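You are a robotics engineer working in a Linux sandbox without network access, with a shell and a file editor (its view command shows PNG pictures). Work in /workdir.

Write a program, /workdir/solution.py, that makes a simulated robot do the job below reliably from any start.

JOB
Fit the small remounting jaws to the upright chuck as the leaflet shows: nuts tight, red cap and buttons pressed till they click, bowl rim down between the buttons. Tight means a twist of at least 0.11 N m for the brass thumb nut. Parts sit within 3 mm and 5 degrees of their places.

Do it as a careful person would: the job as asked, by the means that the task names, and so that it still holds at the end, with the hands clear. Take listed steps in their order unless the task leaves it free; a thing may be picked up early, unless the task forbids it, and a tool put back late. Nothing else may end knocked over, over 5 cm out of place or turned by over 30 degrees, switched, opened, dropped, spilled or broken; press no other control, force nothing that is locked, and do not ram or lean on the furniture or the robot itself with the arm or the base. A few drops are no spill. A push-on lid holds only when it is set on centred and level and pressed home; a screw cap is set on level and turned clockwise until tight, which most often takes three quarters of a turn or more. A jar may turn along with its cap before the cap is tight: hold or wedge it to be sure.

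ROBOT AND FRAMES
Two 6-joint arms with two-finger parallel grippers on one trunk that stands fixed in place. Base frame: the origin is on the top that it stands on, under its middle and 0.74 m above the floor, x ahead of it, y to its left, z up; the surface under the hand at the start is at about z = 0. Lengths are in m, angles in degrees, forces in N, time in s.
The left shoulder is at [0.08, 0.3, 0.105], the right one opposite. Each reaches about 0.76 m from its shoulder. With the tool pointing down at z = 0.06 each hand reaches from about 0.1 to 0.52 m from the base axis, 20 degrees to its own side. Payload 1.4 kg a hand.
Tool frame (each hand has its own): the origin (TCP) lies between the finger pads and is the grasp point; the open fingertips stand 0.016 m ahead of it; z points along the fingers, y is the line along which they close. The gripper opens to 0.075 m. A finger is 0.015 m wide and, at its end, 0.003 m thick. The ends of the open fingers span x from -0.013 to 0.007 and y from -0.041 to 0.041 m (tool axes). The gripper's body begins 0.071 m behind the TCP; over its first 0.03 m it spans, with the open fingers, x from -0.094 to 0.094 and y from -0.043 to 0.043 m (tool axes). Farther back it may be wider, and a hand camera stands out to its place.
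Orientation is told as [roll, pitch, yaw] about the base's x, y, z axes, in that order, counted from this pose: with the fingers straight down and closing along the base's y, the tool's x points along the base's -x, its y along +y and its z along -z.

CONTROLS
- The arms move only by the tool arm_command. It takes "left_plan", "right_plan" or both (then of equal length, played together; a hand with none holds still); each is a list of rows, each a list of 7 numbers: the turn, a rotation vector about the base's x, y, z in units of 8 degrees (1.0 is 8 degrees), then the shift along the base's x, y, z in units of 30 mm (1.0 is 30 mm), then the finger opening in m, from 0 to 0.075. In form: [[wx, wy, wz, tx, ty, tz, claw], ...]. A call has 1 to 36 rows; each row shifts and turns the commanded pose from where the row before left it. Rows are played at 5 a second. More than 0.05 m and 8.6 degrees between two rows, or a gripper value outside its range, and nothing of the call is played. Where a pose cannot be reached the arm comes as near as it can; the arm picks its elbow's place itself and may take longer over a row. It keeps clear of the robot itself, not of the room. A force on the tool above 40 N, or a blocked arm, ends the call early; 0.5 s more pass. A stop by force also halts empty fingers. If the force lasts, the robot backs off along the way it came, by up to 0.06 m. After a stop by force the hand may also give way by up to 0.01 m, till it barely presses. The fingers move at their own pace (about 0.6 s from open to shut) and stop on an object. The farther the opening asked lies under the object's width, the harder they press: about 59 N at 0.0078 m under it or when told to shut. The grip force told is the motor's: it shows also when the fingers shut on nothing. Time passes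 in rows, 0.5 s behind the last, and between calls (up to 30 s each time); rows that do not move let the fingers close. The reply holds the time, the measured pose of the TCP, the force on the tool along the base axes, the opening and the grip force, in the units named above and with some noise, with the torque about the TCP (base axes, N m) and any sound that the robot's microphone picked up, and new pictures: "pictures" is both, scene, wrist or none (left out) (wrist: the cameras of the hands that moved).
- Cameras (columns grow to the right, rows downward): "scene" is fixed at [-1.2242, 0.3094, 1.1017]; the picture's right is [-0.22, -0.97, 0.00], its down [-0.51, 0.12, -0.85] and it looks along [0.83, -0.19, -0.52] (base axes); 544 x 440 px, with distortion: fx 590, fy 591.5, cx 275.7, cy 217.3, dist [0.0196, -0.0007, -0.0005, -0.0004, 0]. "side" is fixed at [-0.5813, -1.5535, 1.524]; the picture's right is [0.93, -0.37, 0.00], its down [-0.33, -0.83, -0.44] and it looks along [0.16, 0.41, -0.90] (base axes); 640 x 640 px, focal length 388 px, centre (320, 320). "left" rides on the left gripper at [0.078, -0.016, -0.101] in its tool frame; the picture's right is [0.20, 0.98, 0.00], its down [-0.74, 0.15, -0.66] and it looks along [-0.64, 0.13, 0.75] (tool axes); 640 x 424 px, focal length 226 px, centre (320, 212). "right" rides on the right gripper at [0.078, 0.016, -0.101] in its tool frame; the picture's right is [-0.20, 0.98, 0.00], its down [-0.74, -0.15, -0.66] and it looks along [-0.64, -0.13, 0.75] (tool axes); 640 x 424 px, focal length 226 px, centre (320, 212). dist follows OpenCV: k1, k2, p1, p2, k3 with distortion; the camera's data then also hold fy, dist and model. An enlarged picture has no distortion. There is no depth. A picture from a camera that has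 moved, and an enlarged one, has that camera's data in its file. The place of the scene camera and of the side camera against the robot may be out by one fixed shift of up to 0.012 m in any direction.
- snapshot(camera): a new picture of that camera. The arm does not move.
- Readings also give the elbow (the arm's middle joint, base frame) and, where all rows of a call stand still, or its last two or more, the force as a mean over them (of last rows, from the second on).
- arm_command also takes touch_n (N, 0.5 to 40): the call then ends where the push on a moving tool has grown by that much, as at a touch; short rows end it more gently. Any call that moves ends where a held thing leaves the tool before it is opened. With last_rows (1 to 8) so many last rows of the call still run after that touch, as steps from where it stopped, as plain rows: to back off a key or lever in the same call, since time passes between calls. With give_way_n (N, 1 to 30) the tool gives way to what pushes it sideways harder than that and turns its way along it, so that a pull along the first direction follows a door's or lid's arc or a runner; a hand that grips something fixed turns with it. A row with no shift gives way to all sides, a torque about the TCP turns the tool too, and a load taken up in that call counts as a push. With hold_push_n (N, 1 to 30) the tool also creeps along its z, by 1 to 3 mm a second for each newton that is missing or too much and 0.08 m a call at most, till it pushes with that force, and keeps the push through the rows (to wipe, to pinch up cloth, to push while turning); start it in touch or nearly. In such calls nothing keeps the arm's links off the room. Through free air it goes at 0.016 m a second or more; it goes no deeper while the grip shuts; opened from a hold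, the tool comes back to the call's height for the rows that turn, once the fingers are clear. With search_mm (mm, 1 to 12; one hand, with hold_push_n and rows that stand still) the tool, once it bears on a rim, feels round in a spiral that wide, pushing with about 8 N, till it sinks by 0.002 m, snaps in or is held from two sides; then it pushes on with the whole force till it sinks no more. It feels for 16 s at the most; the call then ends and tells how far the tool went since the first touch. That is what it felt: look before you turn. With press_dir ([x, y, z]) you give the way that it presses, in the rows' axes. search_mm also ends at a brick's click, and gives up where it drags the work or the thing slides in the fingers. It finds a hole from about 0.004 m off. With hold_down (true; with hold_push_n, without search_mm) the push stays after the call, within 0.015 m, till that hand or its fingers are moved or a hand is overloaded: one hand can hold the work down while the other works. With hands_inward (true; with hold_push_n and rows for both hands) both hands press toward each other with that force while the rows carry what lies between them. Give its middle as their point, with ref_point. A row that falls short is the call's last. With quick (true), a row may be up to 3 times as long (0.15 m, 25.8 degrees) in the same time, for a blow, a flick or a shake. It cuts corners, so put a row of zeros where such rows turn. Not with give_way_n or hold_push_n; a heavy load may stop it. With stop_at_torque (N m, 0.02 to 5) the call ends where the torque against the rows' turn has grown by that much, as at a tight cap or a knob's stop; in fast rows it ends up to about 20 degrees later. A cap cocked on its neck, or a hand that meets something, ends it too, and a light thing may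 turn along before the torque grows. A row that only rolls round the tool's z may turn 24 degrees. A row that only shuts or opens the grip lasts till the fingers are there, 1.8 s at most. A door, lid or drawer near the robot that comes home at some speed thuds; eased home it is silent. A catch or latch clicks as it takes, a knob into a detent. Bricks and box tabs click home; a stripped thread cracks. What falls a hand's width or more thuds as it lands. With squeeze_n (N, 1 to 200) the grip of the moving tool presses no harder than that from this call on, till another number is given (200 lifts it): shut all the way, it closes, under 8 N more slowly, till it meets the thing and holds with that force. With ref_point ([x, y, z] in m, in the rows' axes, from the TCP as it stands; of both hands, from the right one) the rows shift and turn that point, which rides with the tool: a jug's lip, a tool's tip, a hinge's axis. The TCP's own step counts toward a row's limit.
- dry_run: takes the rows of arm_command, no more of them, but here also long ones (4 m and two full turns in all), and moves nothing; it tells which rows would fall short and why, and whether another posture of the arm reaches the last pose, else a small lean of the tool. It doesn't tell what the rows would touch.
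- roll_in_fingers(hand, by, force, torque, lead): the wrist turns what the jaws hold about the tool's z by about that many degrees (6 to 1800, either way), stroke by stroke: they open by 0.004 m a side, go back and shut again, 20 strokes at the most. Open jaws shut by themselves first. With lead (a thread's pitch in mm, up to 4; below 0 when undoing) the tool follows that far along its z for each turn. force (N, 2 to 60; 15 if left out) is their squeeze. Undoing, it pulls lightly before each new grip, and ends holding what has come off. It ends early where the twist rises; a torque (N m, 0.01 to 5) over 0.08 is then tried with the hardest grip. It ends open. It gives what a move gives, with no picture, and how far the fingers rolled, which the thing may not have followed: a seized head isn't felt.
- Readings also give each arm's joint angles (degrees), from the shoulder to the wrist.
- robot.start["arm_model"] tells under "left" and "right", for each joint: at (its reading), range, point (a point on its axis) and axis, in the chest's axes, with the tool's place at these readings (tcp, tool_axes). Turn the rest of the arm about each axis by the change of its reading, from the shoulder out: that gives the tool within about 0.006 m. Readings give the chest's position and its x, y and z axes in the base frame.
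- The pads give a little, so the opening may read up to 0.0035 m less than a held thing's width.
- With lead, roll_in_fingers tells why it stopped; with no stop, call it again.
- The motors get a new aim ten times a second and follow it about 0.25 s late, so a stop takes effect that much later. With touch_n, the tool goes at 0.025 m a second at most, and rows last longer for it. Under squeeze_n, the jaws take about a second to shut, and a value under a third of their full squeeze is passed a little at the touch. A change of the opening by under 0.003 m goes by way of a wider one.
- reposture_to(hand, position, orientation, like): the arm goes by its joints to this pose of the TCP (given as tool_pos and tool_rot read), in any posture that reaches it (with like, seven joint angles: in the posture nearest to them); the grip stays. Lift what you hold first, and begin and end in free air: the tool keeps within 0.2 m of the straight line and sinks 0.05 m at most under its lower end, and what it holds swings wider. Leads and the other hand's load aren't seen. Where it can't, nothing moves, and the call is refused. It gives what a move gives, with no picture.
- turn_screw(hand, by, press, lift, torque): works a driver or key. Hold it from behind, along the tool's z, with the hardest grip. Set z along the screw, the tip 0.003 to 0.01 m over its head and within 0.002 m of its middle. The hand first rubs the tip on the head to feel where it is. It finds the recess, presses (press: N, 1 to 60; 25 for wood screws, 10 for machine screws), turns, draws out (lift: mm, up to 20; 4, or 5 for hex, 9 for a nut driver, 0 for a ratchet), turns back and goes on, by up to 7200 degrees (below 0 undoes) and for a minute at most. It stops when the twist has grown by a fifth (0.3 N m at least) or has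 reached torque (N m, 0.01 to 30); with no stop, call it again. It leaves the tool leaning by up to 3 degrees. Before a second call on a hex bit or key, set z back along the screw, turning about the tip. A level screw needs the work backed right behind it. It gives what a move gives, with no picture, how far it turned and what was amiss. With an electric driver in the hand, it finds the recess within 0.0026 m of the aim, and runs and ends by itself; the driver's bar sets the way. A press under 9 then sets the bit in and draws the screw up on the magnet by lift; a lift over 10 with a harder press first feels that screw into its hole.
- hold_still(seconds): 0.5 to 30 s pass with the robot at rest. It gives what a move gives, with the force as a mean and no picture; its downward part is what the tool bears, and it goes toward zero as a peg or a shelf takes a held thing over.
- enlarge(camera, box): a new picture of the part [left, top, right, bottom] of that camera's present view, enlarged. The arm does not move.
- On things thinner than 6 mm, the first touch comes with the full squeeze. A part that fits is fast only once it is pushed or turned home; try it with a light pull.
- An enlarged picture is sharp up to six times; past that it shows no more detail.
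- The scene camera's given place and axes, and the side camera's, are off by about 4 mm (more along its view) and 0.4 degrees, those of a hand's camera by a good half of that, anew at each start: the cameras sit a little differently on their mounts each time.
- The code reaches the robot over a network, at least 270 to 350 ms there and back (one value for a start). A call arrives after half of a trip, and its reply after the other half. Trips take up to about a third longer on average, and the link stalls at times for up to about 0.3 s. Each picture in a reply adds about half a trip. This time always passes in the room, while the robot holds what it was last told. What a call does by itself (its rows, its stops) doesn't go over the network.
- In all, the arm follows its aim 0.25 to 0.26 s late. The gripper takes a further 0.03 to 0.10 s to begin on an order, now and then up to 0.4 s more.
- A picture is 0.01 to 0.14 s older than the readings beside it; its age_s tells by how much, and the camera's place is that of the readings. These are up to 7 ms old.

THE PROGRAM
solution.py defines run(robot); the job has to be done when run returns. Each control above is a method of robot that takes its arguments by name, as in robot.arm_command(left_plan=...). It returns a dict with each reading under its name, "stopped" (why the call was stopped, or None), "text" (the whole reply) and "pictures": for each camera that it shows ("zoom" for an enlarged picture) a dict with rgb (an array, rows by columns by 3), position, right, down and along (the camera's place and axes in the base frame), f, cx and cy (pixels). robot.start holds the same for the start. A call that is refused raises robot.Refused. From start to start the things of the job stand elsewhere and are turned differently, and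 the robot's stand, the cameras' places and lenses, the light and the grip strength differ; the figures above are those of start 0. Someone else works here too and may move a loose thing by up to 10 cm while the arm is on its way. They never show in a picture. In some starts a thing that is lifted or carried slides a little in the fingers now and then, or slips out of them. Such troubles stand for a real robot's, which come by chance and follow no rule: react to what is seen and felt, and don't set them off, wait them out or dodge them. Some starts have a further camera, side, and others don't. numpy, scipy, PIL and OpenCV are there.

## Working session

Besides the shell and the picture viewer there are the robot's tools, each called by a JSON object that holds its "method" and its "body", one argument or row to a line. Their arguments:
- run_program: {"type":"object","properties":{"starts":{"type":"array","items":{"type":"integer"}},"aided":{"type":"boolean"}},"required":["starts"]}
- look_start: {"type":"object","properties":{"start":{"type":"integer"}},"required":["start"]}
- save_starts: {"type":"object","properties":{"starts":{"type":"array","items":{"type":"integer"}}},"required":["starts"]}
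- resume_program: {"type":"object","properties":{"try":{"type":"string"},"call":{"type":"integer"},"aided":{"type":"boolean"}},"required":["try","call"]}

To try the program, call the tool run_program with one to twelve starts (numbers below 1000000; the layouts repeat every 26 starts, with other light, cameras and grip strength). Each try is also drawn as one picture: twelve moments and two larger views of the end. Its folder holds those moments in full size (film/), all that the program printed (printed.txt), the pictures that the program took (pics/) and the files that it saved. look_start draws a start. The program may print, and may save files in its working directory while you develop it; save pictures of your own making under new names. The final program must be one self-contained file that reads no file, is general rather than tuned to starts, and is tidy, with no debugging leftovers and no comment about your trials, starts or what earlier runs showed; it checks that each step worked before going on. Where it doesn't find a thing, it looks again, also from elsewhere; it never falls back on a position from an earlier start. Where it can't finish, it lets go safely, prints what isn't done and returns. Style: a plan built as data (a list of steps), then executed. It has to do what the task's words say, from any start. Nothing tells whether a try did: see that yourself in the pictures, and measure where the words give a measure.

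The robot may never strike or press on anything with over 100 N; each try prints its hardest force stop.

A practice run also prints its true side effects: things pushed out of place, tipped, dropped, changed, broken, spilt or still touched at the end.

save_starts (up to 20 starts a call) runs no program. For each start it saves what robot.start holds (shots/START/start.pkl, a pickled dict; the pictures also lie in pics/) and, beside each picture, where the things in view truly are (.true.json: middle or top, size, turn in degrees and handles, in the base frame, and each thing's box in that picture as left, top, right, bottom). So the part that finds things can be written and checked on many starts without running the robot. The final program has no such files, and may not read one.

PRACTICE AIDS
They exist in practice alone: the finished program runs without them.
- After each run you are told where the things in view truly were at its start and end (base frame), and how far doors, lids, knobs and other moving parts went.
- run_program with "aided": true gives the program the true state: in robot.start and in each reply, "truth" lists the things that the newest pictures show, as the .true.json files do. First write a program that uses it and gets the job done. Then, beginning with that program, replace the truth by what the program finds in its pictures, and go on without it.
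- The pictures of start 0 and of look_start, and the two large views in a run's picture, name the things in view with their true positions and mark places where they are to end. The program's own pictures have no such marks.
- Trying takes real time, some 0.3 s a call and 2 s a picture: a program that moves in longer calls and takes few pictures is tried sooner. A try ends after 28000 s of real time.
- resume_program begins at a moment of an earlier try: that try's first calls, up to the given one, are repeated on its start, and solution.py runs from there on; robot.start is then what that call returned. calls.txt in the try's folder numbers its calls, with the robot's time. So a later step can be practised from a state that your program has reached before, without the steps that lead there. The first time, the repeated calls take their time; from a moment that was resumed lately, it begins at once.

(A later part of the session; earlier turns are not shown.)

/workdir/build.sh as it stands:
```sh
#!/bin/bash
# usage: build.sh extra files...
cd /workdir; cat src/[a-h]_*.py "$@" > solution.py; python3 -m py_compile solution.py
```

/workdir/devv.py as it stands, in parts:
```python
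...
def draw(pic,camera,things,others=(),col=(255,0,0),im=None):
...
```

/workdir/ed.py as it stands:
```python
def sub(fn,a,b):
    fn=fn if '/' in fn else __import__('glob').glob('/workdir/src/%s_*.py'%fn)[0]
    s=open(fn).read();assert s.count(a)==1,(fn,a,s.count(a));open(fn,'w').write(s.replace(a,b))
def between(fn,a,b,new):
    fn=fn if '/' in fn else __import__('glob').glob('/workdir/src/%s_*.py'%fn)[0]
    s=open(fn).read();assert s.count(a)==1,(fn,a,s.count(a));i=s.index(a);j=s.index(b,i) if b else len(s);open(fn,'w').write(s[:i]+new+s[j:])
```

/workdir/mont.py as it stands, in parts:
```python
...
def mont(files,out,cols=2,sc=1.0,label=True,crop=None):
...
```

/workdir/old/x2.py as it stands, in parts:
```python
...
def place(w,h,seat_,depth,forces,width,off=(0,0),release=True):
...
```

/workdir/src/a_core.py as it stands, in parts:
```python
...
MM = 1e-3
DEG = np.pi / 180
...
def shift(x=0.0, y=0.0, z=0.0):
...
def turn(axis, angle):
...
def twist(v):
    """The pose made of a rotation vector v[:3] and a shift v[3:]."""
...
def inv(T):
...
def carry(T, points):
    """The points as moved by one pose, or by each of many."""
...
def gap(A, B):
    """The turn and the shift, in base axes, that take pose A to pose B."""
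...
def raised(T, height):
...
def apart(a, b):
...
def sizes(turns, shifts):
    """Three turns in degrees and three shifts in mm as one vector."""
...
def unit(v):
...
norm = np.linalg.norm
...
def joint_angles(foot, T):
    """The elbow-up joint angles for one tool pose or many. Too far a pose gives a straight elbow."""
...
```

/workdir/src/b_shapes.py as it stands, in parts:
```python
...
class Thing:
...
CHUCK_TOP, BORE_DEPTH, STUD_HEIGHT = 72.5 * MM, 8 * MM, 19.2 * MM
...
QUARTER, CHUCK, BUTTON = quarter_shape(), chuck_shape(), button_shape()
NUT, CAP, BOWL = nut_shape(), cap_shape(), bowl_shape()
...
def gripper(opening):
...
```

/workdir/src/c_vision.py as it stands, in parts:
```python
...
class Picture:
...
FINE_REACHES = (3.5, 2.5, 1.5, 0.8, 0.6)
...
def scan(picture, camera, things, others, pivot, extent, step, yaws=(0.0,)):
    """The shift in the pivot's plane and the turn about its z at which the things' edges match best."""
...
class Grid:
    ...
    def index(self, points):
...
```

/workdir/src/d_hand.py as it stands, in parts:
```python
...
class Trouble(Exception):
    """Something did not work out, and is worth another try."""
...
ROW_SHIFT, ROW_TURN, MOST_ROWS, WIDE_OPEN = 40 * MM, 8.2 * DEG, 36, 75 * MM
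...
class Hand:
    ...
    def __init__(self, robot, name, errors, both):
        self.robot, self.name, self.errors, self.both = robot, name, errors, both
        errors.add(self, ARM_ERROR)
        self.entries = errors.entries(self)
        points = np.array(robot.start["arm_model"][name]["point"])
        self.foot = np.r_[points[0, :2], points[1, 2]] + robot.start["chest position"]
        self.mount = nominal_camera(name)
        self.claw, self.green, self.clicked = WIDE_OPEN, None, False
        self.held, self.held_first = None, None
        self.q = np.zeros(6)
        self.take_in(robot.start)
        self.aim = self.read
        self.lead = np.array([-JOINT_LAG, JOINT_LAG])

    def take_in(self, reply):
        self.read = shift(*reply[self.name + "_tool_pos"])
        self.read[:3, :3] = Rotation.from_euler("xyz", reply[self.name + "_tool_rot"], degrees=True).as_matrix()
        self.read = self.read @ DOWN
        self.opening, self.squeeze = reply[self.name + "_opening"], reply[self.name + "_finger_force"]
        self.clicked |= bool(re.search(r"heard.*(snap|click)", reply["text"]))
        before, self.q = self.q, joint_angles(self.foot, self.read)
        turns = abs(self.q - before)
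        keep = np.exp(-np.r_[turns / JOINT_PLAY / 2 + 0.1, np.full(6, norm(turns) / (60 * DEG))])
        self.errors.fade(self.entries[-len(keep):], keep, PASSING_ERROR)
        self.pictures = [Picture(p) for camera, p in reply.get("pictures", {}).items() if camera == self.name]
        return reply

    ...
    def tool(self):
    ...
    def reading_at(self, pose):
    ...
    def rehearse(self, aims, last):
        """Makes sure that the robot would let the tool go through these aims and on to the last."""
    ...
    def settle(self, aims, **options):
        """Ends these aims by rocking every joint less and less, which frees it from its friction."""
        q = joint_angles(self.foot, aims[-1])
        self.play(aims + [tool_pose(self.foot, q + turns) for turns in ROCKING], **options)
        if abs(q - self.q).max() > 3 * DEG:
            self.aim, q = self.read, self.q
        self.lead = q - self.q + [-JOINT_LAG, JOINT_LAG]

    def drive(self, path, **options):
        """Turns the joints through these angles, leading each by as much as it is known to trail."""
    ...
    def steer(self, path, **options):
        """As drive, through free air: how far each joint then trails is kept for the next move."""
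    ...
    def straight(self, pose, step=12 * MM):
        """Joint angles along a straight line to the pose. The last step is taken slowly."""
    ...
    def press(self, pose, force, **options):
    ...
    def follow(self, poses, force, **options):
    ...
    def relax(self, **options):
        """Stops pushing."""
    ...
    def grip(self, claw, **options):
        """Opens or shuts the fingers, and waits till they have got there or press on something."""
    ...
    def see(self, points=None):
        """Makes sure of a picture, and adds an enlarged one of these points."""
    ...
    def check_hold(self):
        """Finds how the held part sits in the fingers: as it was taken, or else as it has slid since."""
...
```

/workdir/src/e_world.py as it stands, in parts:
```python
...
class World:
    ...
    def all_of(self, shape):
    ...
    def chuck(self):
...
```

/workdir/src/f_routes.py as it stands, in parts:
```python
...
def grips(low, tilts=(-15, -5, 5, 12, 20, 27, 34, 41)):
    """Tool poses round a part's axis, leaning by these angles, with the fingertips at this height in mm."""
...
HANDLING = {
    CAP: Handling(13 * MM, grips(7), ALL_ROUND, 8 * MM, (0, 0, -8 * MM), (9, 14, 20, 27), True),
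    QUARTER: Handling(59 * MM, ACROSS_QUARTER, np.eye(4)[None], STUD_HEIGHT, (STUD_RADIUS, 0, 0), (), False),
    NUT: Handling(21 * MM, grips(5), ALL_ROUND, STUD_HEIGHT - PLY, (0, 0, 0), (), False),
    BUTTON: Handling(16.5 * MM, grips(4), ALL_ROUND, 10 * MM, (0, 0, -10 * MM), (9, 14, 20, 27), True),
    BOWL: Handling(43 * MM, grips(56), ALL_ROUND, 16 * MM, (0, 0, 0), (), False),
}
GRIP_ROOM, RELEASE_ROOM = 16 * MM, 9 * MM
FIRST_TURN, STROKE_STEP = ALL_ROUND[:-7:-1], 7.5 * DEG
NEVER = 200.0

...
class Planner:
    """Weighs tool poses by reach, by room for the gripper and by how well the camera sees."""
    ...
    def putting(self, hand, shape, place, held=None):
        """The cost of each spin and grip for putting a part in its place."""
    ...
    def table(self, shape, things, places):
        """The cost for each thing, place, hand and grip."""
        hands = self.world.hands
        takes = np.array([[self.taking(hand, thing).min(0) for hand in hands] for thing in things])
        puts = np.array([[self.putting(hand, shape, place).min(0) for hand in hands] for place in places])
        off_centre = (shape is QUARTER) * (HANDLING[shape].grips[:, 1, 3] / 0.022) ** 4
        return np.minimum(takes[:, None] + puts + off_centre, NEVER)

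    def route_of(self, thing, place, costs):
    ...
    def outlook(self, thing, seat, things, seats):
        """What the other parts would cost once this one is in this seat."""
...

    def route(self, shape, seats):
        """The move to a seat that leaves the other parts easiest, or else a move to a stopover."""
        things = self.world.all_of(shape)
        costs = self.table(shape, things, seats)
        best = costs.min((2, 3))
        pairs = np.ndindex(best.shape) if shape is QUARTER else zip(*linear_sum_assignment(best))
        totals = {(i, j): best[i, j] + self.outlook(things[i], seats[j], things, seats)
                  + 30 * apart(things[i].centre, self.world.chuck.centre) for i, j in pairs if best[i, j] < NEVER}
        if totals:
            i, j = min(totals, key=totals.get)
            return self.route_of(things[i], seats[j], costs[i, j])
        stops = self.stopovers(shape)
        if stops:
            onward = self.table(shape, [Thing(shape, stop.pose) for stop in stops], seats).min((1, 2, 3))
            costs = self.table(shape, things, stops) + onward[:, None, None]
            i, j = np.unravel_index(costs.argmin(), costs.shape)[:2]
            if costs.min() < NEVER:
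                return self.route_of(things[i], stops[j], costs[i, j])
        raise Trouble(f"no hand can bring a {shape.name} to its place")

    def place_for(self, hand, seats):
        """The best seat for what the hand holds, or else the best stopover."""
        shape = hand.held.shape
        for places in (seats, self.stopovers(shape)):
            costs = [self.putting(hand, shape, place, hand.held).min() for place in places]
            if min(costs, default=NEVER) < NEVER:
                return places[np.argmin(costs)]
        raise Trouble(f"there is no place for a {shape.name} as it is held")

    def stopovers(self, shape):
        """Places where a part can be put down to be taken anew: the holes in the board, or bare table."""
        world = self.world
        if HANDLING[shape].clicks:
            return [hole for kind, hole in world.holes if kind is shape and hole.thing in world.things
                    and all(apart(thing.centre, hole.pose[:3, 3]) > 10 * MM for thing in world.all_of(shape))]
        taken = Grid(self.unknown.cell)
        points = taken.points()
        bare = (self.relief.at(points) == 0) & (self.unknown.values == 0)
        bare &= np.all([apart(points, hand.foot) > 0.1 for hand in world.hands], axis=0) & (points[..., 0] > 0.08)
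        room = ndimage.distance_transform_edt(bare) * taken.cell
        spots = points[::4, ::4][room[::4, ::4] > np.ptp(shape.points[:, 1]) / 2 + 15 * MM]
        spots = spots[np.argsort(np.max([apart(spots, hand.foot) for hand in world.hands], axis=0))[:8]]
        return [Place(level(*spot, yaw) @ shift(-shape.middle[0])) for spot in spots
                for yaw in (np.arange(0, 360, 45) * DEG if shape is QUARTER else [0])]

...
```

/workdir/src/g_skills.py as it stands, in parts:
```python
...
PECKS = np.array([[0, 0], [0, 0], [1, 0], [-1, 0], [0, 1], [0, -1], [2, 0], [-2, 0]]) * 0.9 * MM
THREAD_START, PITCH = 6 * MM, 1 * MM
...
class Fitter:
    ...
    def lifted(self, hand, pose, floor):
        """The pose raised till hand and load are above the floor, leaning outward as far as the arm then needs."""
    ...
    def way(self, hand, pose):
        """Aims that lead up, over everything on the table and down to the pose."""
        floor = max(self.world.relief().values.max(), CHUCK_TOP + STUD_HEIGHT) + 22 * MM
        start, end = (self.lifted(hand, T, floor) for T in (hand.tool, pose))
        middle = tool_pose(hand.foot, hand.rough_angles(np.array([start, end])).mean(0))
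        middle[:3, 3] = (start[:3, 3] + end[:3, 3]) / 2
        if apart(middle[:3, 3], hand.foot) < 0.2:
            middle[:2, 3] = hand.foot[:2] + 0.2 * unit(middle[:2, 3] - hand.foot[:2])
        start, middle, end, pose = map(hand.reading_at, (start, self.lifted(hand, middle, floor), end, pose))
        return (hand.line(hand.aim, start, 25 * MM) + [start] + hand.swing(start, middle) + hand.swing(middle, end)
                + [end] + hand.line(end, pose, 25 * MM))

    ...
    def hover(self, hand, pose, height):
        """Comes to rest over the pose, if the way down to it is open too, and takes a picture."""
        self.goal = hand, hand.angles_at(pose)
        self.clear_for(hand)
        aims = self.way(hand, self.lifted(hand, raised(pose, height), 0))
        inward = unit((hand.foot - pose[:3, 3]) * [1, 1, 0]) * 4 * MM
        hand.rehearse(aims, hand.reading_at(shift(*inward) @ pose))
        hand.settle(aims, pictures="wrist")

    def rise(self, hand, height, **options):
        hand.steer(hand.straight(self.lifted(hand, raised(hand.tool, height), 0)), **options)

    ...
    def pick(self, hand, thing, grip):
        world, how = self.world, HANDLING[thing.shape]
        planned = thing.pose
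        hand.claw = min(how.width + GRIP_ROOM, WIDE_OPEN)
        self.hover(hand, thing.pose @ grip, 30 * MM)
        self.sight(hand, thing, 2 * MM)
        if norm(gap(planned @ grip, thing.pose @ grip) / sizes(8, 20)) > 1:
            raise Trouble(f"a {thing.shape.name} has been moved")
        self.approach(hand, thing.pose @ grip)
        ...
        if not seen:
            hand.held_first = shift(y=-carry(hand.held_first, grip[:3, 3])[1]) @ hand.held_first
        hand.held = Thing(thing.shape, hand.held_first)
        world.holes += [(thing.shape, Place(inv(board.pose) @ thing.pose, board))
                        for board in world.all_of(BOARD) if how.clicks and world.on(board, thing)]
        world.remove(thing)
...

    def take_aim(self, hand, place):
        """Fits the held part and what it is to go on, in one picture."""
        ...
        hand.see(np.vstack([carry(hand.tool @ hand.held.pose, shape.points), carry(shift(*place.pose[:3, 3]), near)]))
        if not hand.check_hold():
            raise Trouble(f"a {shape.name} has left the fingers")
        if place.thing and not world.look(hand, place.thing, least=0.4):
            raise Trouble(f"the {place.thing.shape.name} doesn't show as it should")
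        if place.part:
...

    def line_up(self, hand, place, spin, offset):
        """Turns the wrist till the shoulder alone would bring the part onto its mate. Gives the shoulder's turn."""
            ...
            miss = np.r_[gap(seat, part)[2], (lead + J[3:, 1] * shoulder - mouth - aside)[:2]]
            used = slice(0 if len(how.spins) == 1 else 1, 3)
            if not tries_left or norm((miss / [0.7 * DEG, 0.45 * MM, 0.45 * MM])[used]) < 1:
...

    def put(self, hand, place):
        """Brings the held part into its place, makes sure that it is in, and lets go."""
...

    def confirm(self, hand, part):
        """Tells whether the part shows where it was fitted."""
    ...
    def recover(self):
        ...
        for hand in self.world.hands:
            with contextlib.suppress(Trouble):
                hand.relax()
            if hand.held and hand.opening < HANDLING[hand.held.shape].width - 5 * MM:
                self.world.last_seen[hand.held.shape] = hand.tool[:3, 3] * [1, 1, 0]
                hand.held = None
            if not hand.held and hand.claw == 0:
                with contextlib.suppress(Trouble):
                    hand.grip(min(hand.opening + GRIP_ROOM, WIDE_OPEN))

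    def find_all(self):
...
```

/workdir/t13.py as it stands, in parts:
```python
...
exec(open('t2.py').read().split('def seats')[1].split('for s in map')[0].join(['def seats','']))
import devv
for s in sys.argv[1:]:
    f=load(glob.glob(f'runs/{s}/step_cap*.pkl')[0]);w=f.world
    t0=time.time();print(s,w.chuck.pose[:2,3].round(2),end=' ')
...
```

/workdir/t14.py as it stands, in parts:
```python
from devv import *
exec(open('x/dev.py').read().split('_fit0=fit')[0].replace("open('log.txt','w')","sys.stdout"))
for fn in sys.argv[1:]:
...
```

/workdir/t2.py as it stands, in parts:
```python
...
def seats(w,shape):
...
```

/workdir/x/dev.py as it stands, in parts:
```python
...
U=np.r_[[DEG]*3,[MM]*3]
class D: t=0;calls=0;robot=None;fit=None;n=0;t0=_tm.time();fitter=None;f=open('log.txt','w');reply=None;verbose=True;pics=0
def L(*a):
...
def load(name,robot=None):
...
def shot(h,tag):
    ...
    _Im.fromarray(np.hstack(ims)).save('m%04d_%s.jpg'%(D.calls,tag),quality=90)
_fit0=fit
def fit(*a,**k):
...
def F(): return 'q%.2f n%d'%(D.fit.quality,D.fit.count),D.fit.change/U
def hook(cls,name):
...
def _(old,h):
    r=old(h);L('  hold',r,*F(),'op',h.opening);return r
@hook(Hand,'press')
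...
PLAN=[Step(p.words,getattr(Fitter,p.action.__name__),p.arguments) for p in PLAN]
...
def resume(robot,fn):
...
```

```bash
cd /workdir; cp -r src src_old_034; python3 - <<'E'
from ed import *
between('d','    def check_hold(self):',None,'''    def check_hold(self):
        """Finds how the held part sits in the fingers: as it was taken, or else as it has slid since."""
        shape = self.held.shape
        if self.opening < HANDLING[shape].width - 5 * MM:
            raise Trouble(f"a {shape.name} has left the fingers")
        self.see()
        part, fingers = Thing(shape, self.held_first), gripper(self.opening)
        pivot, firm = shift(z=8 * MM) @ turn(0, 90 * DEG), sizes([0.3, 0.3, 1.5], [0.7, 0.7, 0.5])
        found = fit(self.pictures, self.mount, [part], fingers, pivot, np.diag(firm ** 2), FINE_REACHES)
        slid = False
        for extent, angle in ((6 * MM, 20), (12 * MM, 52)):
            if found.quality < 0.6 or norm(found.change / firm) > 3 and not slid:
                start = scan(self.pictures[-1], self.mount, [part], fingers, pivot, extent, 1.5 * MM,
                             np.arange(-angle, angle + 1, 4) * DEG)
                second = fit(self.pictures, self.mount, [part], fingers, pivot,
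                             np.diag(sizes([1, 1, angle / 2], [extent / MM, extent / MM, 0.7]) ** 2), FINE_REACHES, start)
                if second.quality > found.quality + 0.08:
                    found, slid = second, True
        if found.quality < 0.35:
            raise Trouble(f"a {shape.name} doesn't show in the fingers as it should")
        self.held.pose = pivot @ twist(found.change) @ inv(pivot) @ part.pose
        self.held_first = self.held.pose if slid else self.held_first
        if slid and abs(found.change[2]) > 8 * DEG:
            raise Trouble(f"a {shape.name} has turned in the fingers")


''')
E
cat > t16.py <<'E'
from devv import *
exec(open('x/dev.py').read().split('_fit0=fit')[0].replace("open('log.txt','w')","sys.stdout"))
from PIL import Image
import json
f=load('runs/034_start21/trouble0216.pkl');w=f.world;h=w.hands[0]
print(sorted(glob.glob('runs/034_start21/pics/*'))[60:90])
E
cat devv.py; ./build.sh; python3 t16.py
```

```text
import glob as _g
for _f in sorted(_g.glob('/workdir/src/[a-h]_*.py')): exec(compile(open(_f).read(),_f,'exec'))
import pickle,glob,json,time,sys
from mont import mont
np.set_printoptions(precision=2,suppress=True,linewidth=200)
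U=np.r_[[DEG]*3,[MM]*3]
def draw(pic,camera,things,others=(),col=(255,0,0),im=None):
    im=np.clip(pic.rgb,0,255).astype(np.uint8).copy() if im is None else im
    if not things: return im
    e,_=visible_edges(camera,things,others)
    for u in pic.project(camera,e.points):
        if pic.inside(u): cv2.circle(im,(int(round(u[0])),int(round(u[1]))),1 if pic.f>300 else 0,col,-1)
    return im
def truth(s):
    T={}
    for f in glob.glob(f'/workdir/shots/{s}/pics/*.true.json'):
        for t in json.load(open(f))['things']: T[(t['name'],tuple(t['centre']))]=t
    return list(T.values())
class Fake:
    def __init__(s,start): s.start=start
class Refused(Exception): pass
import __main__; __main__.Refused=Refused
['runs/034_start21/pics/057_right.json', 'runs/034_start21/pics/057_right.png', 'runs/034_start21/pics/058_zoom.json', 'runs/034_start21/pics/058_zoom.png', 'runs/034_start21/pics/059_right.json', 'runs/034_start21/pics/059_right.png', 'runs/034_start21/pics/060_zoom.json', 'runs/034_start21/pics/060_zoom.png', 'runs/034_start21/pics/061_right.json', 'runs/034_start21/pics/061_right.png', 'runs/034_start21/pics/062_zoom.json', 'runs/034_start21/pics/062_zoom.png', 'runs/034_start21/pics/064_right.json', 'runs/034_start21/pics/064_right.png', 'runs/034_start21/pics/065_zoom.json', 'runs/034_start21/pics/065_zoom.png', 'runs/034_start21/pics/066_right.json', 'runs/034_start21/pics/066_right.png', 'runs/034_start21/pics/067_zoom.json', 'runs/034_start21/pics/067_zoom.png', 'runs/034_start21/pics/073_right.json', 'runs/034_start21/pics/073_right.png', 'runs/034_start21/pics/074_zoom.json', 'runs/034_start21/pics/074_zoom.png', 'runs/034_start21/pics/080_left.json', 'runs/034_start21/pics/080_left.png', 'runs/034_start21/pics/081_zoom.json', 'runs/034_start21/pics/081_zoom.png',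 'runs/034_start21/pics/085_left.json', 'runs/034_start21/pics/085_left.png']
```

```bash
cd /workdir; cat > t16.py <<'E'
from devv import *
exec(open('x/dev.py').read().split('_fit0=fit')[0].replace("open('log.txt','w')","sys.stdout"))
from PIL import Image
import json
def pic(fn):
    d=json.load(open(fn[:-4]+'.json'));d['rgb']=np.array(Image.open(fn).convert('RGB'));return Picture(d)
fs=sorted(glob.glob('runs/034_start21/pics/*.png'));i=fs.index('runs/034_start21/pics/085_left.png')
print([x[-13:] for x in fs[i:i+8]])
_f=fit
def fit(*a,**k):
    r=_f(*a,**k);print('   q%.2f'%r.quality,r.change/U);return r
ims=[]
for k in (0,2,4,12,40):
    f=load('runs/034_start21/trouble0095.pkl');w=f.world;h=w.hands[0]
    if k==0: h.held_first0=h.held_first
    h.pictures=[pic(fs[i+k]),pic(fs[i+k+1])];t=time.time()
    try: h.check_hold()
    except Trouble as e: print(e)
    print(fs[i+k],'%.1f s'%(time.time()-t))
    ims.append(cv2.resize(draw(h.pictures[-1],h.mount,[h.held],gripper(h.opening)),(640,424)))
mont(ims,'v/a.jpg',3,.66)
E
python3 t16.py
```

```text
['/085_left.png', '/087_zoom.png', '/090_left.png', '/092_zoom.png', '/093_left.png', '/094_zoom.png', '/095_left.png', '/096_zoom.png']
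runs/034_start21/pics/085_left.png 0.0 s
a quarter has turned in the fingers
runs/034_start21/pics/090_left.png 0.2 s
a quarter doesn't show in the fingers as it should
runs/034_start21/pics/093_left.png 0.2 s
a quarter doesn't show in the fingers as it should
runs/034_start21/pics/102_left.png 0.2 s
runs/034_start21/pics/146_zoom.png 0.2 s
```

```bash
cd /workdir; python3 - <<'E'
s=open('t16.py').read().replace("_f=fit\n","_f=fit\nimport devv\n").replace("ims=[]\n","devv.fit=fit\nims=[]\n").replace("(0,2,4,12,40)","(2,4,6,8,12)")
open('t16.py','w').write(s)
E
python3 t16.py
```

```text
['/085_left.png', '/087_zoom.png', '/090_left.png', '/092_zoom.png', '/093_left.png', '/094_zoom.png', '/095_left.png', '/096_zoom.png']
   q0.14 [-0.03  0.04 -2.04 -0.13 -0.13 -0.11]
   q0.18 [-0.31  0.74 -7.45 -3.26 -3.8   0.04]
   q0.95 [  0.62  -1.26 -27.67  -1.16   0.59   0.17]
a quarter has turned in the fingers
runs/034_start21/pics/090_left.png 0.2 s
   q0.13 [ 0.11  0.1  -0.57 -0.51 -0.36  0.26]
   q0.22 [ 0.1  -0.08 19.95 -1.16 -8.05  0.05]
   q0.19 [  0.02   0.29 -17.87  -4.54  -2.81   0.02]
a quarter doesn't show in the fingers as it should
runs/034_start21/pics/093_left.png 0.2 s
   q0.14 [-0.02 -0.06  0.64  0.1   0.06 -0.18]
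   q0.16 [ 0.35 -0.16 -7.15 -5.93 -3.04  0.3 ]
   q0.16 [  0.45  -0.6  -16.95  -1.09  -5.37   0.35]
a quarter doesn't show in the fingers as it should
runs/034_start21/pics/095_left.png 0.2 s
   q0.17 [ 0.   -0.03 -0.61 -0.59 -0.46  0.27]
   q0.21 [-0.22  0.23 -4.29 -3.52 -3.21  0.21]
   q0.13 [  0.2   -0.02 -13.    -9.85  -2.26   0.07]
a quarter doesn't show in the fingers as it should
runs/034_start21/pics/097_left.png 0.2 s
   q0.18 [-0.19 -0.05  1.14 -0.3  -0.55 -0.51]
   q0.18 [-0.14  0.13 -5.97 -3.75 -2.47  0.32]
   q0.20 [ -0.23   0.46 -13.27   0.09 -11.58  -0.13]
a quarter doesn't show in the fingers as it should
runs/034_start21/pics/102_left.png 0.2 s
```

View /workdir/v/a.jpg

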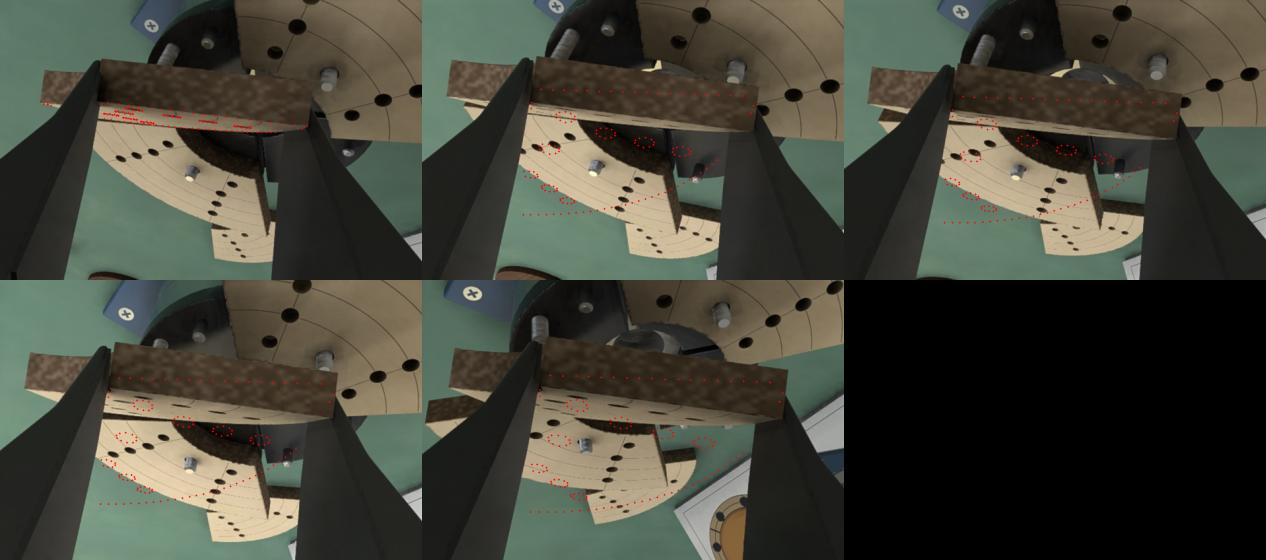

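```bash
cd /workdir; sed -n 60,72p runs/034_start21/calls.txt | cut -c1-200; python3 - <<'E'
import json,glob
for f in sorted(glob.glob('runs/034_start21/pics/0[89]*_left.json'))+sorted(glob.glob('runs/034_start21/pics/1[0-2]*_left.json')):
    d=json.load(open(f));print(f[-13:],[round(v,3) for v in d['position']],[round(v,2) for v in d['along']])
E
ls runs/034_start21/film | head -20
```

```text
60 159.3 s arm_command
61 159.8 s enlarge
62 162.0 s arm_command
63 163.5 s arm_command
64 164.8 s arm_command
65 166.7 s arm_command
66 167.2 s enlarge
67 169.2 s arm_command
68 169.6 s dry_run
69 176.2 s arm_command
70 176.8 s enlarge
71 180.2 s arm_command
72 180.6 s enlarge
080_left.json [0.16, -0.047, 0.11] [-0.52, -0.7, -0.5]
085_left.json [0.16, -0.048, 0.085] [-0.51, -0.7, -0.5]
090_left.json [0.232, 0.026, 0.223] [0.31, -0.69, -0.65]
093_left.json [0.238, 0.031, 0.214] [0.36, -0.69, -0.63]
095_left.json [0.228, 0.026, 0.216] [0.41, -0.67, -0.62]
097_left.json [0.219, 0.024, 0.214] [0.46, -0.66, -0.59]
100_left.json [0.197, 0.027, 0.224] [0.45, -0.63, -0.63]
102_left.json [0.185, 0.021, 0.225] [0.57, -0.57, -0.58]
109_left.json [0.216, 0.029, 0.199] [0.17, -0.74, -0.65]
111_left.json [0.186, 0.019, 0.202] [0.35, -0.66, -0.66]
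114_left.json [0.169, 0.017, 0.202] [0.44, -0.63, -0.64]
116_left.json [0.151, 0.019, 0.212] [0.57, -0.55, -0.61]
118_left.json [0.146, 0.009, 0.232] [0.78, -0.49, -0.38]
125_left.json [0.243, 0.037, 0.227] [0.37, -0.66, -0.65]
127_left.json [0.247, 0.041, 0.214] [0.35, -0.66, -0.67]
129_left.json [0.24, 0.038, 0.214] [0.39, -0.63, -0.67]
00_0s.png
01_59s.png
02_97s.png
03_139s.png
04_197s.png
05_274s.png
06_341s.png
07_470s.png
08_646s.png
09_798s.png
10_936s.png
11_1091s.png
```

View /workdir/runs/034_start21/film/04_197s.png

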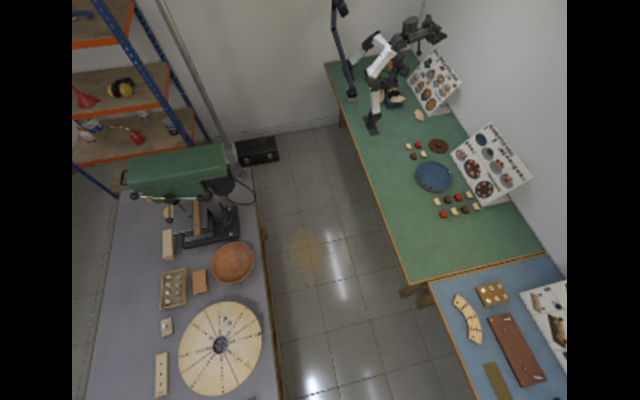

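```bash
cd /workdir; python3 - <<'E'
from ed import *
sub('d','''        self.held, self.held_first = None, None
''','''        self.held, self.held_first, self.hold_known = None, None, True
''')
sub('d','''        if found.quality < 0.35:
            raise''','''        self.hold_known = found.quality > 0.35
        if not self.hold_known:
            raise''')
sub('g','''        if not hand.check_hold():
            raise Trouble(f"a {shape.name} has left the fingers")
''','''        hand.check_hold()
''')
sub('g','''CHUCK_TOP + STUD_HEIGHT) + 22 * MM
''','''CHUCK_TOP + STUD_HEIGHT) + 22 * MM
        floor += 40 * MM * (not hand.hold_known)
''')
sub('g','''        aims = self.way(hand, self.lifted(hand, raised(pose, height), 0))
        inward = unit((hand.foot - pose[:3, 3]) * [1, 1, 0]) * 4 * MM
        hand.rehearse(aims, hand.reading_at(shift(*inward) @ pose))
        hand.settle(aims, pictures="wrist")
''','''        aims = self.way(hand, self.lifted(hand, raised(pose, height), 0))
        inward = unit((hand.foot - pose[:3, 3]) * [1, 1, 0]) * 4 * MM
        hand.rehearse(aims, hand.reading_at(shift(*inward) @ pose))
        hand.settle(aims, pictures="wrist")
        if norm(gap(hand.read, aims[-1])[3:]) > 25 * MM:
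            raise Trouble(f"the {hand.name} hand is held back")
''')
sub('g','''            used = slice(''','''            if norm(miss[1:]) > 20 * MM:
                raise Trouble(f"a {hand.held.shape.name} doesn't get over its place")
            used = slice(''')
between('g','    def put(self, hand, place):','    def confirm(','''    def insert(self, hand, place, spin):
        """Brings the held part into its place and makes sure that it is in."""
        shape, how = hand.held.shape, HANDLING[hand.held.shape]
        fitting = place.thing is self.world.chuck
        rest = THREAD_START * (shape is NUT)

        def over(height, turned=np.eye(4)):
            return raised(place.pose @ spin @ turned, height) @ inv(hand.held.pose)

        def height():
            return carry(inv(place.pose @ spin) @ hand.tool @ hand.held.pose, how.lead)[2] - how.lead[2] - rest

        def pull(pose):
            hand.press(pose, -5)
            if height() > 3 * MM:
                raise Trouble(f"a {shape.name} doesn't hold in its place")

        self.hover(hand, over(0), how.entry + 18 * MM)
        self.take_aim(hand, place)
        hand.clicked = False
        for offset in PECKS:
            hand.steer(hand.straight(over(how.entry + 5 * MM)), pictures="wrist")
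            dip = self.line_up(hand, place, spin, offset)
            hand.drive([hand.q + dip * share for share in (0.4, 0.7, 1)])
            hand.press(over(rest), 3)
            if 3.5 * MM < height() < how.entry - 2 * MM:
                hand.press(over(rest), 7)
            if height() < 3.5 * MM:
                break
            hand.relax()
        else:
            raise Trouble(f"a {shape.name} doesn't go into its place")
        if how.clicks and fitting:
            for force in how.push:
                if not hand.clicked:
                    hand.press(over(0), force)
            if not hand.clicked:
                pull(over(0))
        if rest:
            hand.follow([over(rest, turned) for turned in FIRST_TURN], 3)
            pull(over(rest, FIRST_TURN[-1]))

    def put(self, hand, place):
        """Puts the held part in its place, or down on bare table, and lets go."""
        how = HANDLING[hand.held.shape]
        spin = how.spins[Planner(self.world).putting(hand, hand.held.shape, place, hand.held).argmin()]
        if place.thing:
            self.insert(hand, place, spin)
        else:
            pose = place.pose @ spin @ inv(hand.held.pose)
            self.hover(hand, pose, 55 * MM)
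            hand.press(pose, 5)
        hand.relax()
        hand.held, hand.hold_known = None, True
        hand.grip(min(how.width + RELEASE_ROOM, WIDE_OPEN))
        self.rise(hand, 30 * MM, pictures="wrist")

''')
sub('g','''            with contextlib.suppress(Trouble):
                hand.relax()
            if hand.held and hand.opening < HANDLING[hand.held.shape].width - 5 * MM:
                self.world.last_seen[hand.held.shape] = hand.tool[:3, 3] * [1, 1, 0]
                hand.held = None
''','''            with contextlib.suppress(Trouble):
                hand.relax()
                if hand.held:
                    hand.see(carry(hand.tool @ hand.held.pose, hand.held.shape.points))
                    hand.check_hold()
            if hand.held and hand.opening < HANDLING[hand.held.shape].width - 5 * MM:
                self.world.last_seen[hand.held.shape] = hand.tool[:3, 3] * [1, 1, 0]
                hand.held, hand.hold_known = None, True
''')
between('f','    def route(self, shape, seats):','    def stopovers(','''    def route(self, shape, seats):
        """The move to a seat that leaves the other parts easiest, or a move to a stopover if that is far easier."""
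        things = self.world.all_of(shape)
        costs = self.table(shape, things, seats)
        best = costs.min((2, 3))
        stops = self.stopovers(shape) if best.min() > DETOUR else []
        if stops:
            onward = self.table(shape, [Thing(shape, stop.pose) for stop in stops], seats).min((1, 2, 3))
            detours = self.table(shape, things, stops) + onward[:, None, None] + DETOUR
            i, j = np.unravel_index(detours.argmin(), detours.shape)[:2]
            if detours.min() < best.min():
                return self.route_of(things[i], stops[j], detours[i, j])
        if best.min() == NEVER:
            raise Trouble(f"no hand can bring a {shape.name} to its place")
        pairs = np.ndindex(best.shape) if shape is QUARTER else zip(*linear_sum_assignment(best))
        totals = {(i, j): best[i, j] + self.outlook(things[i], seats[j], things, seats)
                  + 30 * apart(things[i].centre, self.world.chuck.centre) for i, j in pairs if best[i, j] < NEVER}
        i, j = min(totals, key=totals.get)
        return self.route_of(things[i], seats[j], costs[i, j])

    def place_for(self, hand, seats):
        """The best seat for what the hand holds, or a stopover if that is far easier or the hold isn't known."""
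        shape = hand.held.shape
        places = seats * hand.hold_known + self.stopovers(shape)
        costs = [self.putting(hand, shape, place, hand.held).min() + DETOUR * (place not in seats) for place in places]
        if min(costs, default=NEVER) >= NEVER:
            raise Trouble(f"there is no place for a {shape.name} as it is held")
        return places[np.argmin(costs)]

''')
sub('f','NEVER = 200.0','DETOUR, NEVER = 30.0, 200.0')
E
cat >> x/dev.py <<'E'
@hook(Hand,'settle')
def _(old,h,aims,**k):
    r=old(h,aims,**k);q=joint_angles(h.foot,aims[-1])
    if abs(q-h.q).max()>1.5*DEG: L('  SETTLE off',(h.q-q)/DEG,'F',D.reply.get(h.name+'_force'),'M',D.reply.get(h.name+'_moment'),'elbow',D.reply.get(h.name+'_elbow'),repr(D.reply['text'][-200:]));shot(h,'settle')
    return r
E
python3 - <<'E'
from ed import *
sub('x/dev.py','''    r=old(h);L('  hold',r,*F(),'op',h.opening);return r''','''    try: old(h)
    finally: L('  hold',h.hold_known,*F(),'op',h.opening)''')
E
cat > x/e8.py <<'E'
def run(robot):
    try:
        f=resume(robot,'034_start21/step_quarter_12.pkl')
        for h in f.world.hands: h.hold_known=True
        PLAN[2].action(f,*PLAN[2].arguments)
    except Exception:
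        import traceback;L(traceback.format_exc()[-600:])
    L('END real %.0f s, pictures %d'%(_tm.time()-D.t0,D.pics))
E
./build.sh x/dev.py x/e8.py; python3 t13.py 028_start21 026_start13 028_start16 2>&1 | cut -c1-700
```

```text
028_start21 [ 0.3 -0.1]  cap:R5(0,0)  qua:R5o2(0,0) R20o-3(2,0) L20o36(4,0) R5o2(1,0)  nut:R5(0,0)[r5/232] R5(0,0)[r5/240] R12(0,0)[r5/232] R20(0,1)[r5/232]  but:R5(0,0) R5(0,0) R12(0,0) R12(0,0) L12(0,0) R12(0,0) L12(0,0) L12(0,0)  bow:L27(1,1) 9s
026_start13 [ 0.24 -0.06]  cap:R5(0,0)  qua:R-5o-22(1,2) R12o-2(0,0) R-5o1(2,0) L5o2(0,0)  nut:R12(0,0)[r5/240] R20(0,1)[r5/232] L12(0,0)[r5/232] L12(9,0)[r5/240]  but:R12(0,0) L12(0,0) L5(0,0) L20(0,0) L12(0,0) L20(0,0) L5(0,0) L5(0,0)  bow:L20(0,0) 10s
028_start16 [0.34 0.24]  cap:L5(0,0)  qua:L27o19(33,2) L5o2(0,0) L5o-2(1,0) L5o25(0,0)  nut:L5(0,0)[l5/232] L5(0,0)[l5/232] L5(0,0)[l5/240] L5(0,0)[l5/240]  but:L5(0,0) L5(0,0) L5(0,0) L5(0,0) L5(0,0) L5(0,0) L5(0,0) L5(0,0)  bow:L41(6,5) 8s
```

{"method": "resume_program", "body": {
  "try": "034_start21",
  "call": 12
}}

```text
start 21: the program ran to its end; ended at 179 s after 60 calls; force stops 0; side effects: rj quarter0 is still touched; picture: runs/035_start21/film.png
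truly, at the start (base frame, m): small plywood quarter middle [0.058, -0.167, 0.006], turned -168.0 degrees; small plywood quarter middle [0.312, -0.298, 0.006], turned -66.0 degrees; small plywood quarter middle [0.434, -0.295, 0.006], turned -96.0 degrees; small plywood quarter middle [0.426, 0.068, 0.006], turned -93.0 degrees; rough ash bowl middle [0.47, 0.304, 0.032], turned -55.0 degrees; red dust cap middle [0.257, 0.024, 0.023], turned -83.0 degrees; brass thumb nut middle [0.195, 0.186, 0.025], turned -83.0 degrees; black jaw button middle [0.237, 0.191, 0.021], turned -83.0 degrees; black jaw button middle [0.279, 0.196, 0.021], turned -83.0 degrees; brass thumb nut middle [0.2, 0.144, 0.025], turned -83.0 degrees; black jaw button middle [0.242, 0.149, 0.021], turned -83.0 degrees; black jaw button middle [0.284, 0.154, 0.021], turned -83.0 degrees; brass thumb nut middle [0.205, 0.103, 0.025], turned -83.0 degrees; black jaw button middle [0.247, 0.108, 0.021], turned -83.0 degrees; black jaw button middle [0.289, 0.113, 0.021], turned -83.0 degrees; brass thumb nut middle [0.21, 0.061, 0.025], turned -83.0 degrees
truly, at the end (base frame, m): small plywood quarter middle [0.268, -0.088, 0.11], turned -103.0 degrees; small plywood quarter middle [0.298, -0.052, 0.078], turned 0.0 degrees; small plywood quarter middle [0.434, -0.295, 0.006], turned -96.0 degrees; small plywood quarter middle [0.298, -0.168, 0.078], turned -180.0 degrees; rough ash bowl middle [0.47, 0.304, 0.032], turned -55.0 degrees; red dust cap middle [0.257, 0.024, 0.023], turned -83.0 degrees; brass thumb nut middle [0.195, 0.186, 0.025], turned -83.0 degrees; black jaw button middle [0.237, 0.191, 0.021], turned -83.0 degrees; black jaw button middle [0.279, 0.196, 0.021], turned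 -83.0 degrees; brass thumb nut middle [0.2, 0.144, 0.025], turned -83.0 degrees; black jaw button middle [0.242, 0.149, 0.021], turned -83.0 degrees; black jaw button middle [0.284, 0.154, 0.021], turned -83.0 degrees; brass thumb nut middle [0.205, 0.103, 0.025], turned -83.0 degrees; black jaw button middle [0.247, 0.108, 0.021], turned -83.0 degrees; black jaw button middle [0.289, 0.113, 0.021], turned -83.0 degrees; brass thumb nut middle [0.21, 0.061, 0.025], turned -83.0 degrees
Trying again: the left hand is held back
```

```bash
cd /workdir; tail -22 runs/035_start21/log.txt | cut -c1-420; ls runs/035_start21 | head -30
```

```text
 162.2 #50   steer miss [-0.53 -0.01  0.08 -0.92  0.02  4.05] dq [-0.1  -0.79  0.41 -0.25 -0.01  0.2 ] lead [-0.02  1.03  0.35 -0.55 -0.42 -0.41] F [0.1, 0.1, 1.0]
 163.7 #51   steer miss [0.17 0.01 0.12 1.16 1.86 0.83] dq [ 0.17 -0.28  0.24  0.22  0.   -0.06] lead [-0.04  0.8  -0.48  0.08  0.02 -0.29] F [-1.3, 2.8, 0.2]
 165.6 #53   look l quarter True q0.91 n115 [ 0.22  0.1   0.08  0.29 -0.45  0.03]
 168.3 #54   held [ 0.13 -0.05 -0.07 -1.07  0.9   1.41] op 0.058
 168.3 #54 PUT left [ 301. -103.   72.]
 175.3 #56   SETTLE off [ -2.39  -1.22  -0.05  12.77 -10.18  -1.79] F [-7.2, 3.2, 8.4] M [-0.36, 0.46, -0.7] elbow [0.1672, 0.1563, 0.3144] "0291, -0.2973, 0.3624]\nleft joints allow a turn about the tool's z of: [120.0, -120.0]\nchest position: [-0.0001, -0.0003, 0.1048]\nchest axes: [[1.0, 0.0, 0.0001], [0.0, 1.0, 0.0], [-0.0001, 0.0, 1.0]]"
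 175.3 #56 TROUBLE the left hand is held back
 176.7 #59   hold True q0.95 n125 [  0.32  -1.68 -23.15  -1.4    0.7   -0.01] op 0.058
 178.8 #60 n old(s,shape,seats)
                                                                              ~~~^^^^^^^^^^^^^^^
  File "solution.py", line 1679, in fit_parts
    filled = self.persist(self.move_one, shape, seats)
  File "solution.py", line 1627, in persist
    return attempt(*arguments)
  File "solution.py", line 1659, in move_one
    place = Planner(world).place_for(hand, seats)
  File "solution.py", line 1284, in place_for
    places = seats * hand.hold_known + self.stopovers(shape)
             ~~~~~~^~~~~~~~~~~~~~~~~
TypeError: can't multiply sequence by non-int of type 'numpy.bool'

 178.8 #60 END real 148 s, pictures 33
calls.txt
film
film.png
log.txt
m0014_lined.jpg
m0020_put.jpg
m0038_lined.jpg
m0044_put.jpg
m0056_settle.jpg
pics
printed.txt
solution.py
step_quarter_0.pkl
trouble0056.pkl
```

```bash
cd /workdir; python3 - <<'E'
from devv import *
g=HANDLING[QUARTER].grips;print(QUARTER.middle);print((apart(g[:,:3,3],QUARTER.middle)/MM).reshape(10,8).round())
for s in (CAP,NUT,BUTTON,BOWL): print(apart(HANDLING[s].grips[:,:3,3],s.middle).max())
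E
grep -n "hold_known" src/*.py | cut -c1-150
```

```text
[0.06 0.   0.01]
[[ 5.  5.  6.  6.  6.  6.  7.  7.]
 [ 5.  5.  6.  6.  6.  6.  7.  7.]
 [24. 25. 26. 26. 27. 27. 28. 28.]
 [23. 22. 21. 21. 20. 20. 20. 19.]
 [23. 22. 21. 21. 20. 20. 20. 19.]
 [24. 25. 26. 26. 27. 27. 28. 28.]
 [34. 35. 36. 36. 37. 37. 38. 38.]
 [33. 32. 31. 31. 30. 30. 30. 29.]
 [33. 32. 31. 31. 30. 30. 30. 29.]
 [34. 35. 36. 36. 37. 37. 38. 38.]]
0.0047897143053980806
0.0047897143053980806
0.0047897143053980806
0.0047897143053980806
src/d_hand.py:69:        self.held, self.held_first, self.hold_known = None, None, True
src/d_hand.py:265:        self.hold_known = found.quality > 0.35
src/d_hand.py:266:        if not self.hold_known:
src/f_routes.py:147:        places = seats * hand.hold_known + self.stopovers(shape)
src/g_skills.py:36:        floor += 40 * MM * (not hand.hold_known)
src/g_skills.py:241:        hand.held, hand.hold_known = None, True
src/g_skills.py:319:                hand.held, hand.hold_known = None, True
```

```bash
cd /workdir; sed -i 's/hold_known/firm/g' src/*.py x/dev.py x/e8.py; python3 - <<'E'
from ed import *
sub('f','''        places = seats * hand.firm + self.stopovers(shape)
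''','''        places = (seats if hand.firm else []) + self.stopovers(shape)
''')
sub('f',"is far easier or the hold isn't known.","is far easier or the hold isn't firm.")
sub('f','''        off_centre = (shape is QUARTER) * (HANDLING[shape].grips[:, 1, 3] / 0.022) ** 4
        return np.minimum(takes[:, None] + puts + off_centre, NEVER)
''','''        overhang = apart(HANDLING[shape].grips[:, :3, 3], shape.middle)
        puts += NEVER * np.outer([bool(place.thing) for place in places], overhang > FIRM_OVERHANG)[:, None]
        return np.minimum(takes[:, None] + puts + (overhang / (22 * MM)) ** 4, NEVER)
''')
sub('f','''GRIP_ROOM, RELEASE_ROOM = 16 * MM, 9 * MM
''','''GRIP_ROOM, RELEASE_ROOM = 16 * MM, 9 * MM
FIRM_OVERHANG = 28.5 * MM  # A part that is gripped farther from its middle droops in the fingers.
''')
sub('g','''        hand.held = Thing(thing.shape, hand.held_first)
''','''        hand.held = Thing(thing.shape, hand.held_first)
        hand.firm = apart(grip[:3, 3], thing.shape.middle) <= FIRM_OVERHANG
''')
sub('d','''        if abs(q - self.q).max() > 3 * DEG:
            self.aim, q = self.read, self.q
''','''        if abs(q - self.q).max() > 3 * DEG:
            if norm(self.force) > 4:
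                raise Trouble(f"the {self.name} hand is held back")
            self.aim, q = self.read, self.q
''')
sub('d','''        self.clicked |=''','''        self.force = reply[self.name + "_force"]
        self.clicked |=''')
sub('g','''        if norm(gap(hand.read, aims[-1])[3:]) > 25 * MM:
            raise Trouble(f"the {hand.name} hand is held back")
''','')
sub('x/dev.py','''    r=old(h,aims,**k);q=joint_angles(h.foot,aims[-1])
    if abs(q-h.q).max()>1.5*DEG: L('  SETTLE off',(h.q-q)/DEG,'F',D.reply.get(h.name+'_force'),'M',D.reply.get(h.name+'_moment'),'elbow',D.reply.get(h.name+'_elbow'),repr(D.reply['text'][-200:]));shot(h,'settle')
    return r''','''    q=joint_angles(h.foot,aims[-1])
    try: old(h,aims,**k)
    finally:
        if abs(q-h.q).max()>1.5*DEG: L('  SETTLE off',(h.q-q)/DEG,'F',h.force);shot(h,'settle')''')
E
./build.sh x/dev.py x/e8.py; python3 t13.py 028_start21 026_start13 028_start16 2>&1 | cut -c1-300
```

```text
028_start21 [ 0.3 -0.1]  cap:R5(0,0)  qua:R5o2(0,0) R20o-3(2,1) R5o2(1,0) R-5o22(10,2)  nut:R5(0,0)[r5/232] R5(0,0)[r5/240] R12(0,0)[r5/232] R20(0,1)[r5/232]  but:R5(0,0) R5(0,0) R12(0,0) R12(0,0) L12(0,0) R12(0,0) L12(0,0) L12(0,0)  bow:L27(1,1) 11s
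026_start13 [ 0.24 -0.06]  cap:R5(0,0)  qua:R-5o-22(1,2) R12o-2(0,0) R-5o1(2,0) L5o2(0,0)  nut:R12(0,0)[r5/240] R20(0,1)[r5/232] L12(0,0)[r5/232] L12(9,0)[r5/240]  but:R12(0,0) L12(0,0) L5(0,0) L20(0,0) L12(0,0) L20(0,0) L5(0,0) L5(0,0)  bow:L20(0,0) 10s
028_start16 [0.34 0.24]  cap:L5(0,0)  qua:L27o19(33,2) L5o2(0,0) L5o-2(1,0) L5o25(0,0)  nut:L5(0,0)[l5/232] L5(0,0)[l5/232] L5(0,0)[l5/240] L5(0,0)[l5/240]  but:L5(0,0) L5(0,0) L5(0,0) L5(0,0) L5(0,0) L5(0,0) L5(0,0) L5(0,0)  bow:L41(6,5) 9s
```

{"method": "resume_program", "body": {
  "try": "034_start21",
  "call": 12
}}

```text
start 21: the program ran to its end; ended at 274 s after 118 calls; force stops 0; side effects: none; picture: runs/036_start21/film.png
truly, at the start (base frame, m): small plywood quarter middle [0.058, -0.167, 0.006], turned -168.0 degrees; small plywood quarter middle [0.312, -0.298, 0.006], turned -66.0 degrees; small plywood quarter middle [0.434, -0.295, 0.006], turned -96.0 degrees; small plywood quarter middle [0.426, 0.068, 0.006], turned -93.0 degrees; rough ash bowl middle [0.47, 0.304, 0.032], turned -55.0 degrees; red dust cap middle [0.257, 0.024, 0.023], turned -83.0 degrees; brass thumb nut middle [0.195, 0.186, 0.025], turned -83.0 degrees; black jaw button middle [0.237, 0.191, 0.021], turned -83.0 degrees; black jaw button middle [0.279, 0.196, 0.021], turned -83.0 degrees; brass thumb nut middle [0.2, 0.144, 0.025], turned -83.0 degrees; black jaw button middle [0.242, 0.149, 0.021], turned -83.0 degrees; black jaw button middle [0.284, 0.154, 0.021], turned -83.0 degrees; brass thumb nut middle [0.205, 0.103, 0.025], turned -83.0 degrees; black jaw button middle [0.247, 0.108, 0.021], turned -83.0 degrees; black jaw button middle [0.289, 0.113, 0.021], turned -83.0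 degrees; brass thumb nut middle [0.21, 0.061, 0.025], turned -83.0 degrees
truly, at the end (base frame, m): small plywood quarter middle [0.298, -0.168, 0.078], turned 180.0 degrees; small plywood quarter middle [0.298, -0.052, 0.078], turned 0.0 degrees; small plywood quarter middle [0.24, -0.11, 0.078], turned 90.0 degrees; small plywood quarter middle [0.356, -0.11, 0.078], turned -90.0 degrees; rough ash bowl middle [0.47, 0.304, 0.032], turned -55.0 degrees; red dust cap middle [0.257, 0.024, 0.023], turned -83.0 degrees; brass thumb nut middle [0.195, 0.186, 0.025], turned -83.0 degrees; black jaw button middle [0.237, 0.191, 0.021], turned -83.0 degrees; black jaw button middle [0.279, 0.196, 0.021], turned -83.0 degrees; brass thumb nut middle [0.2, 0.144, 0.025], turned -83.0 degrees; black jaw button middle [0.242, 0.149, 0.021], turned -83.0 degrees; black jaw button middle [0.284, 0.154, 0.021], turned -83.0 degrees; brass thumb nut middle [0.205, 0.103, 0.025], turned -83.0 degrees; black jaw button middle [0.247, 0.108, 0.021], turned -83.0 degrees; black jaw button middle [0.289, 0.113, 0.021], turned -83.0 degrees; brass thumb nut middle [0.21, 0.061, 0.025], turned -83.0 degrees
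Trying again: a quarter has turned in the fingers
```

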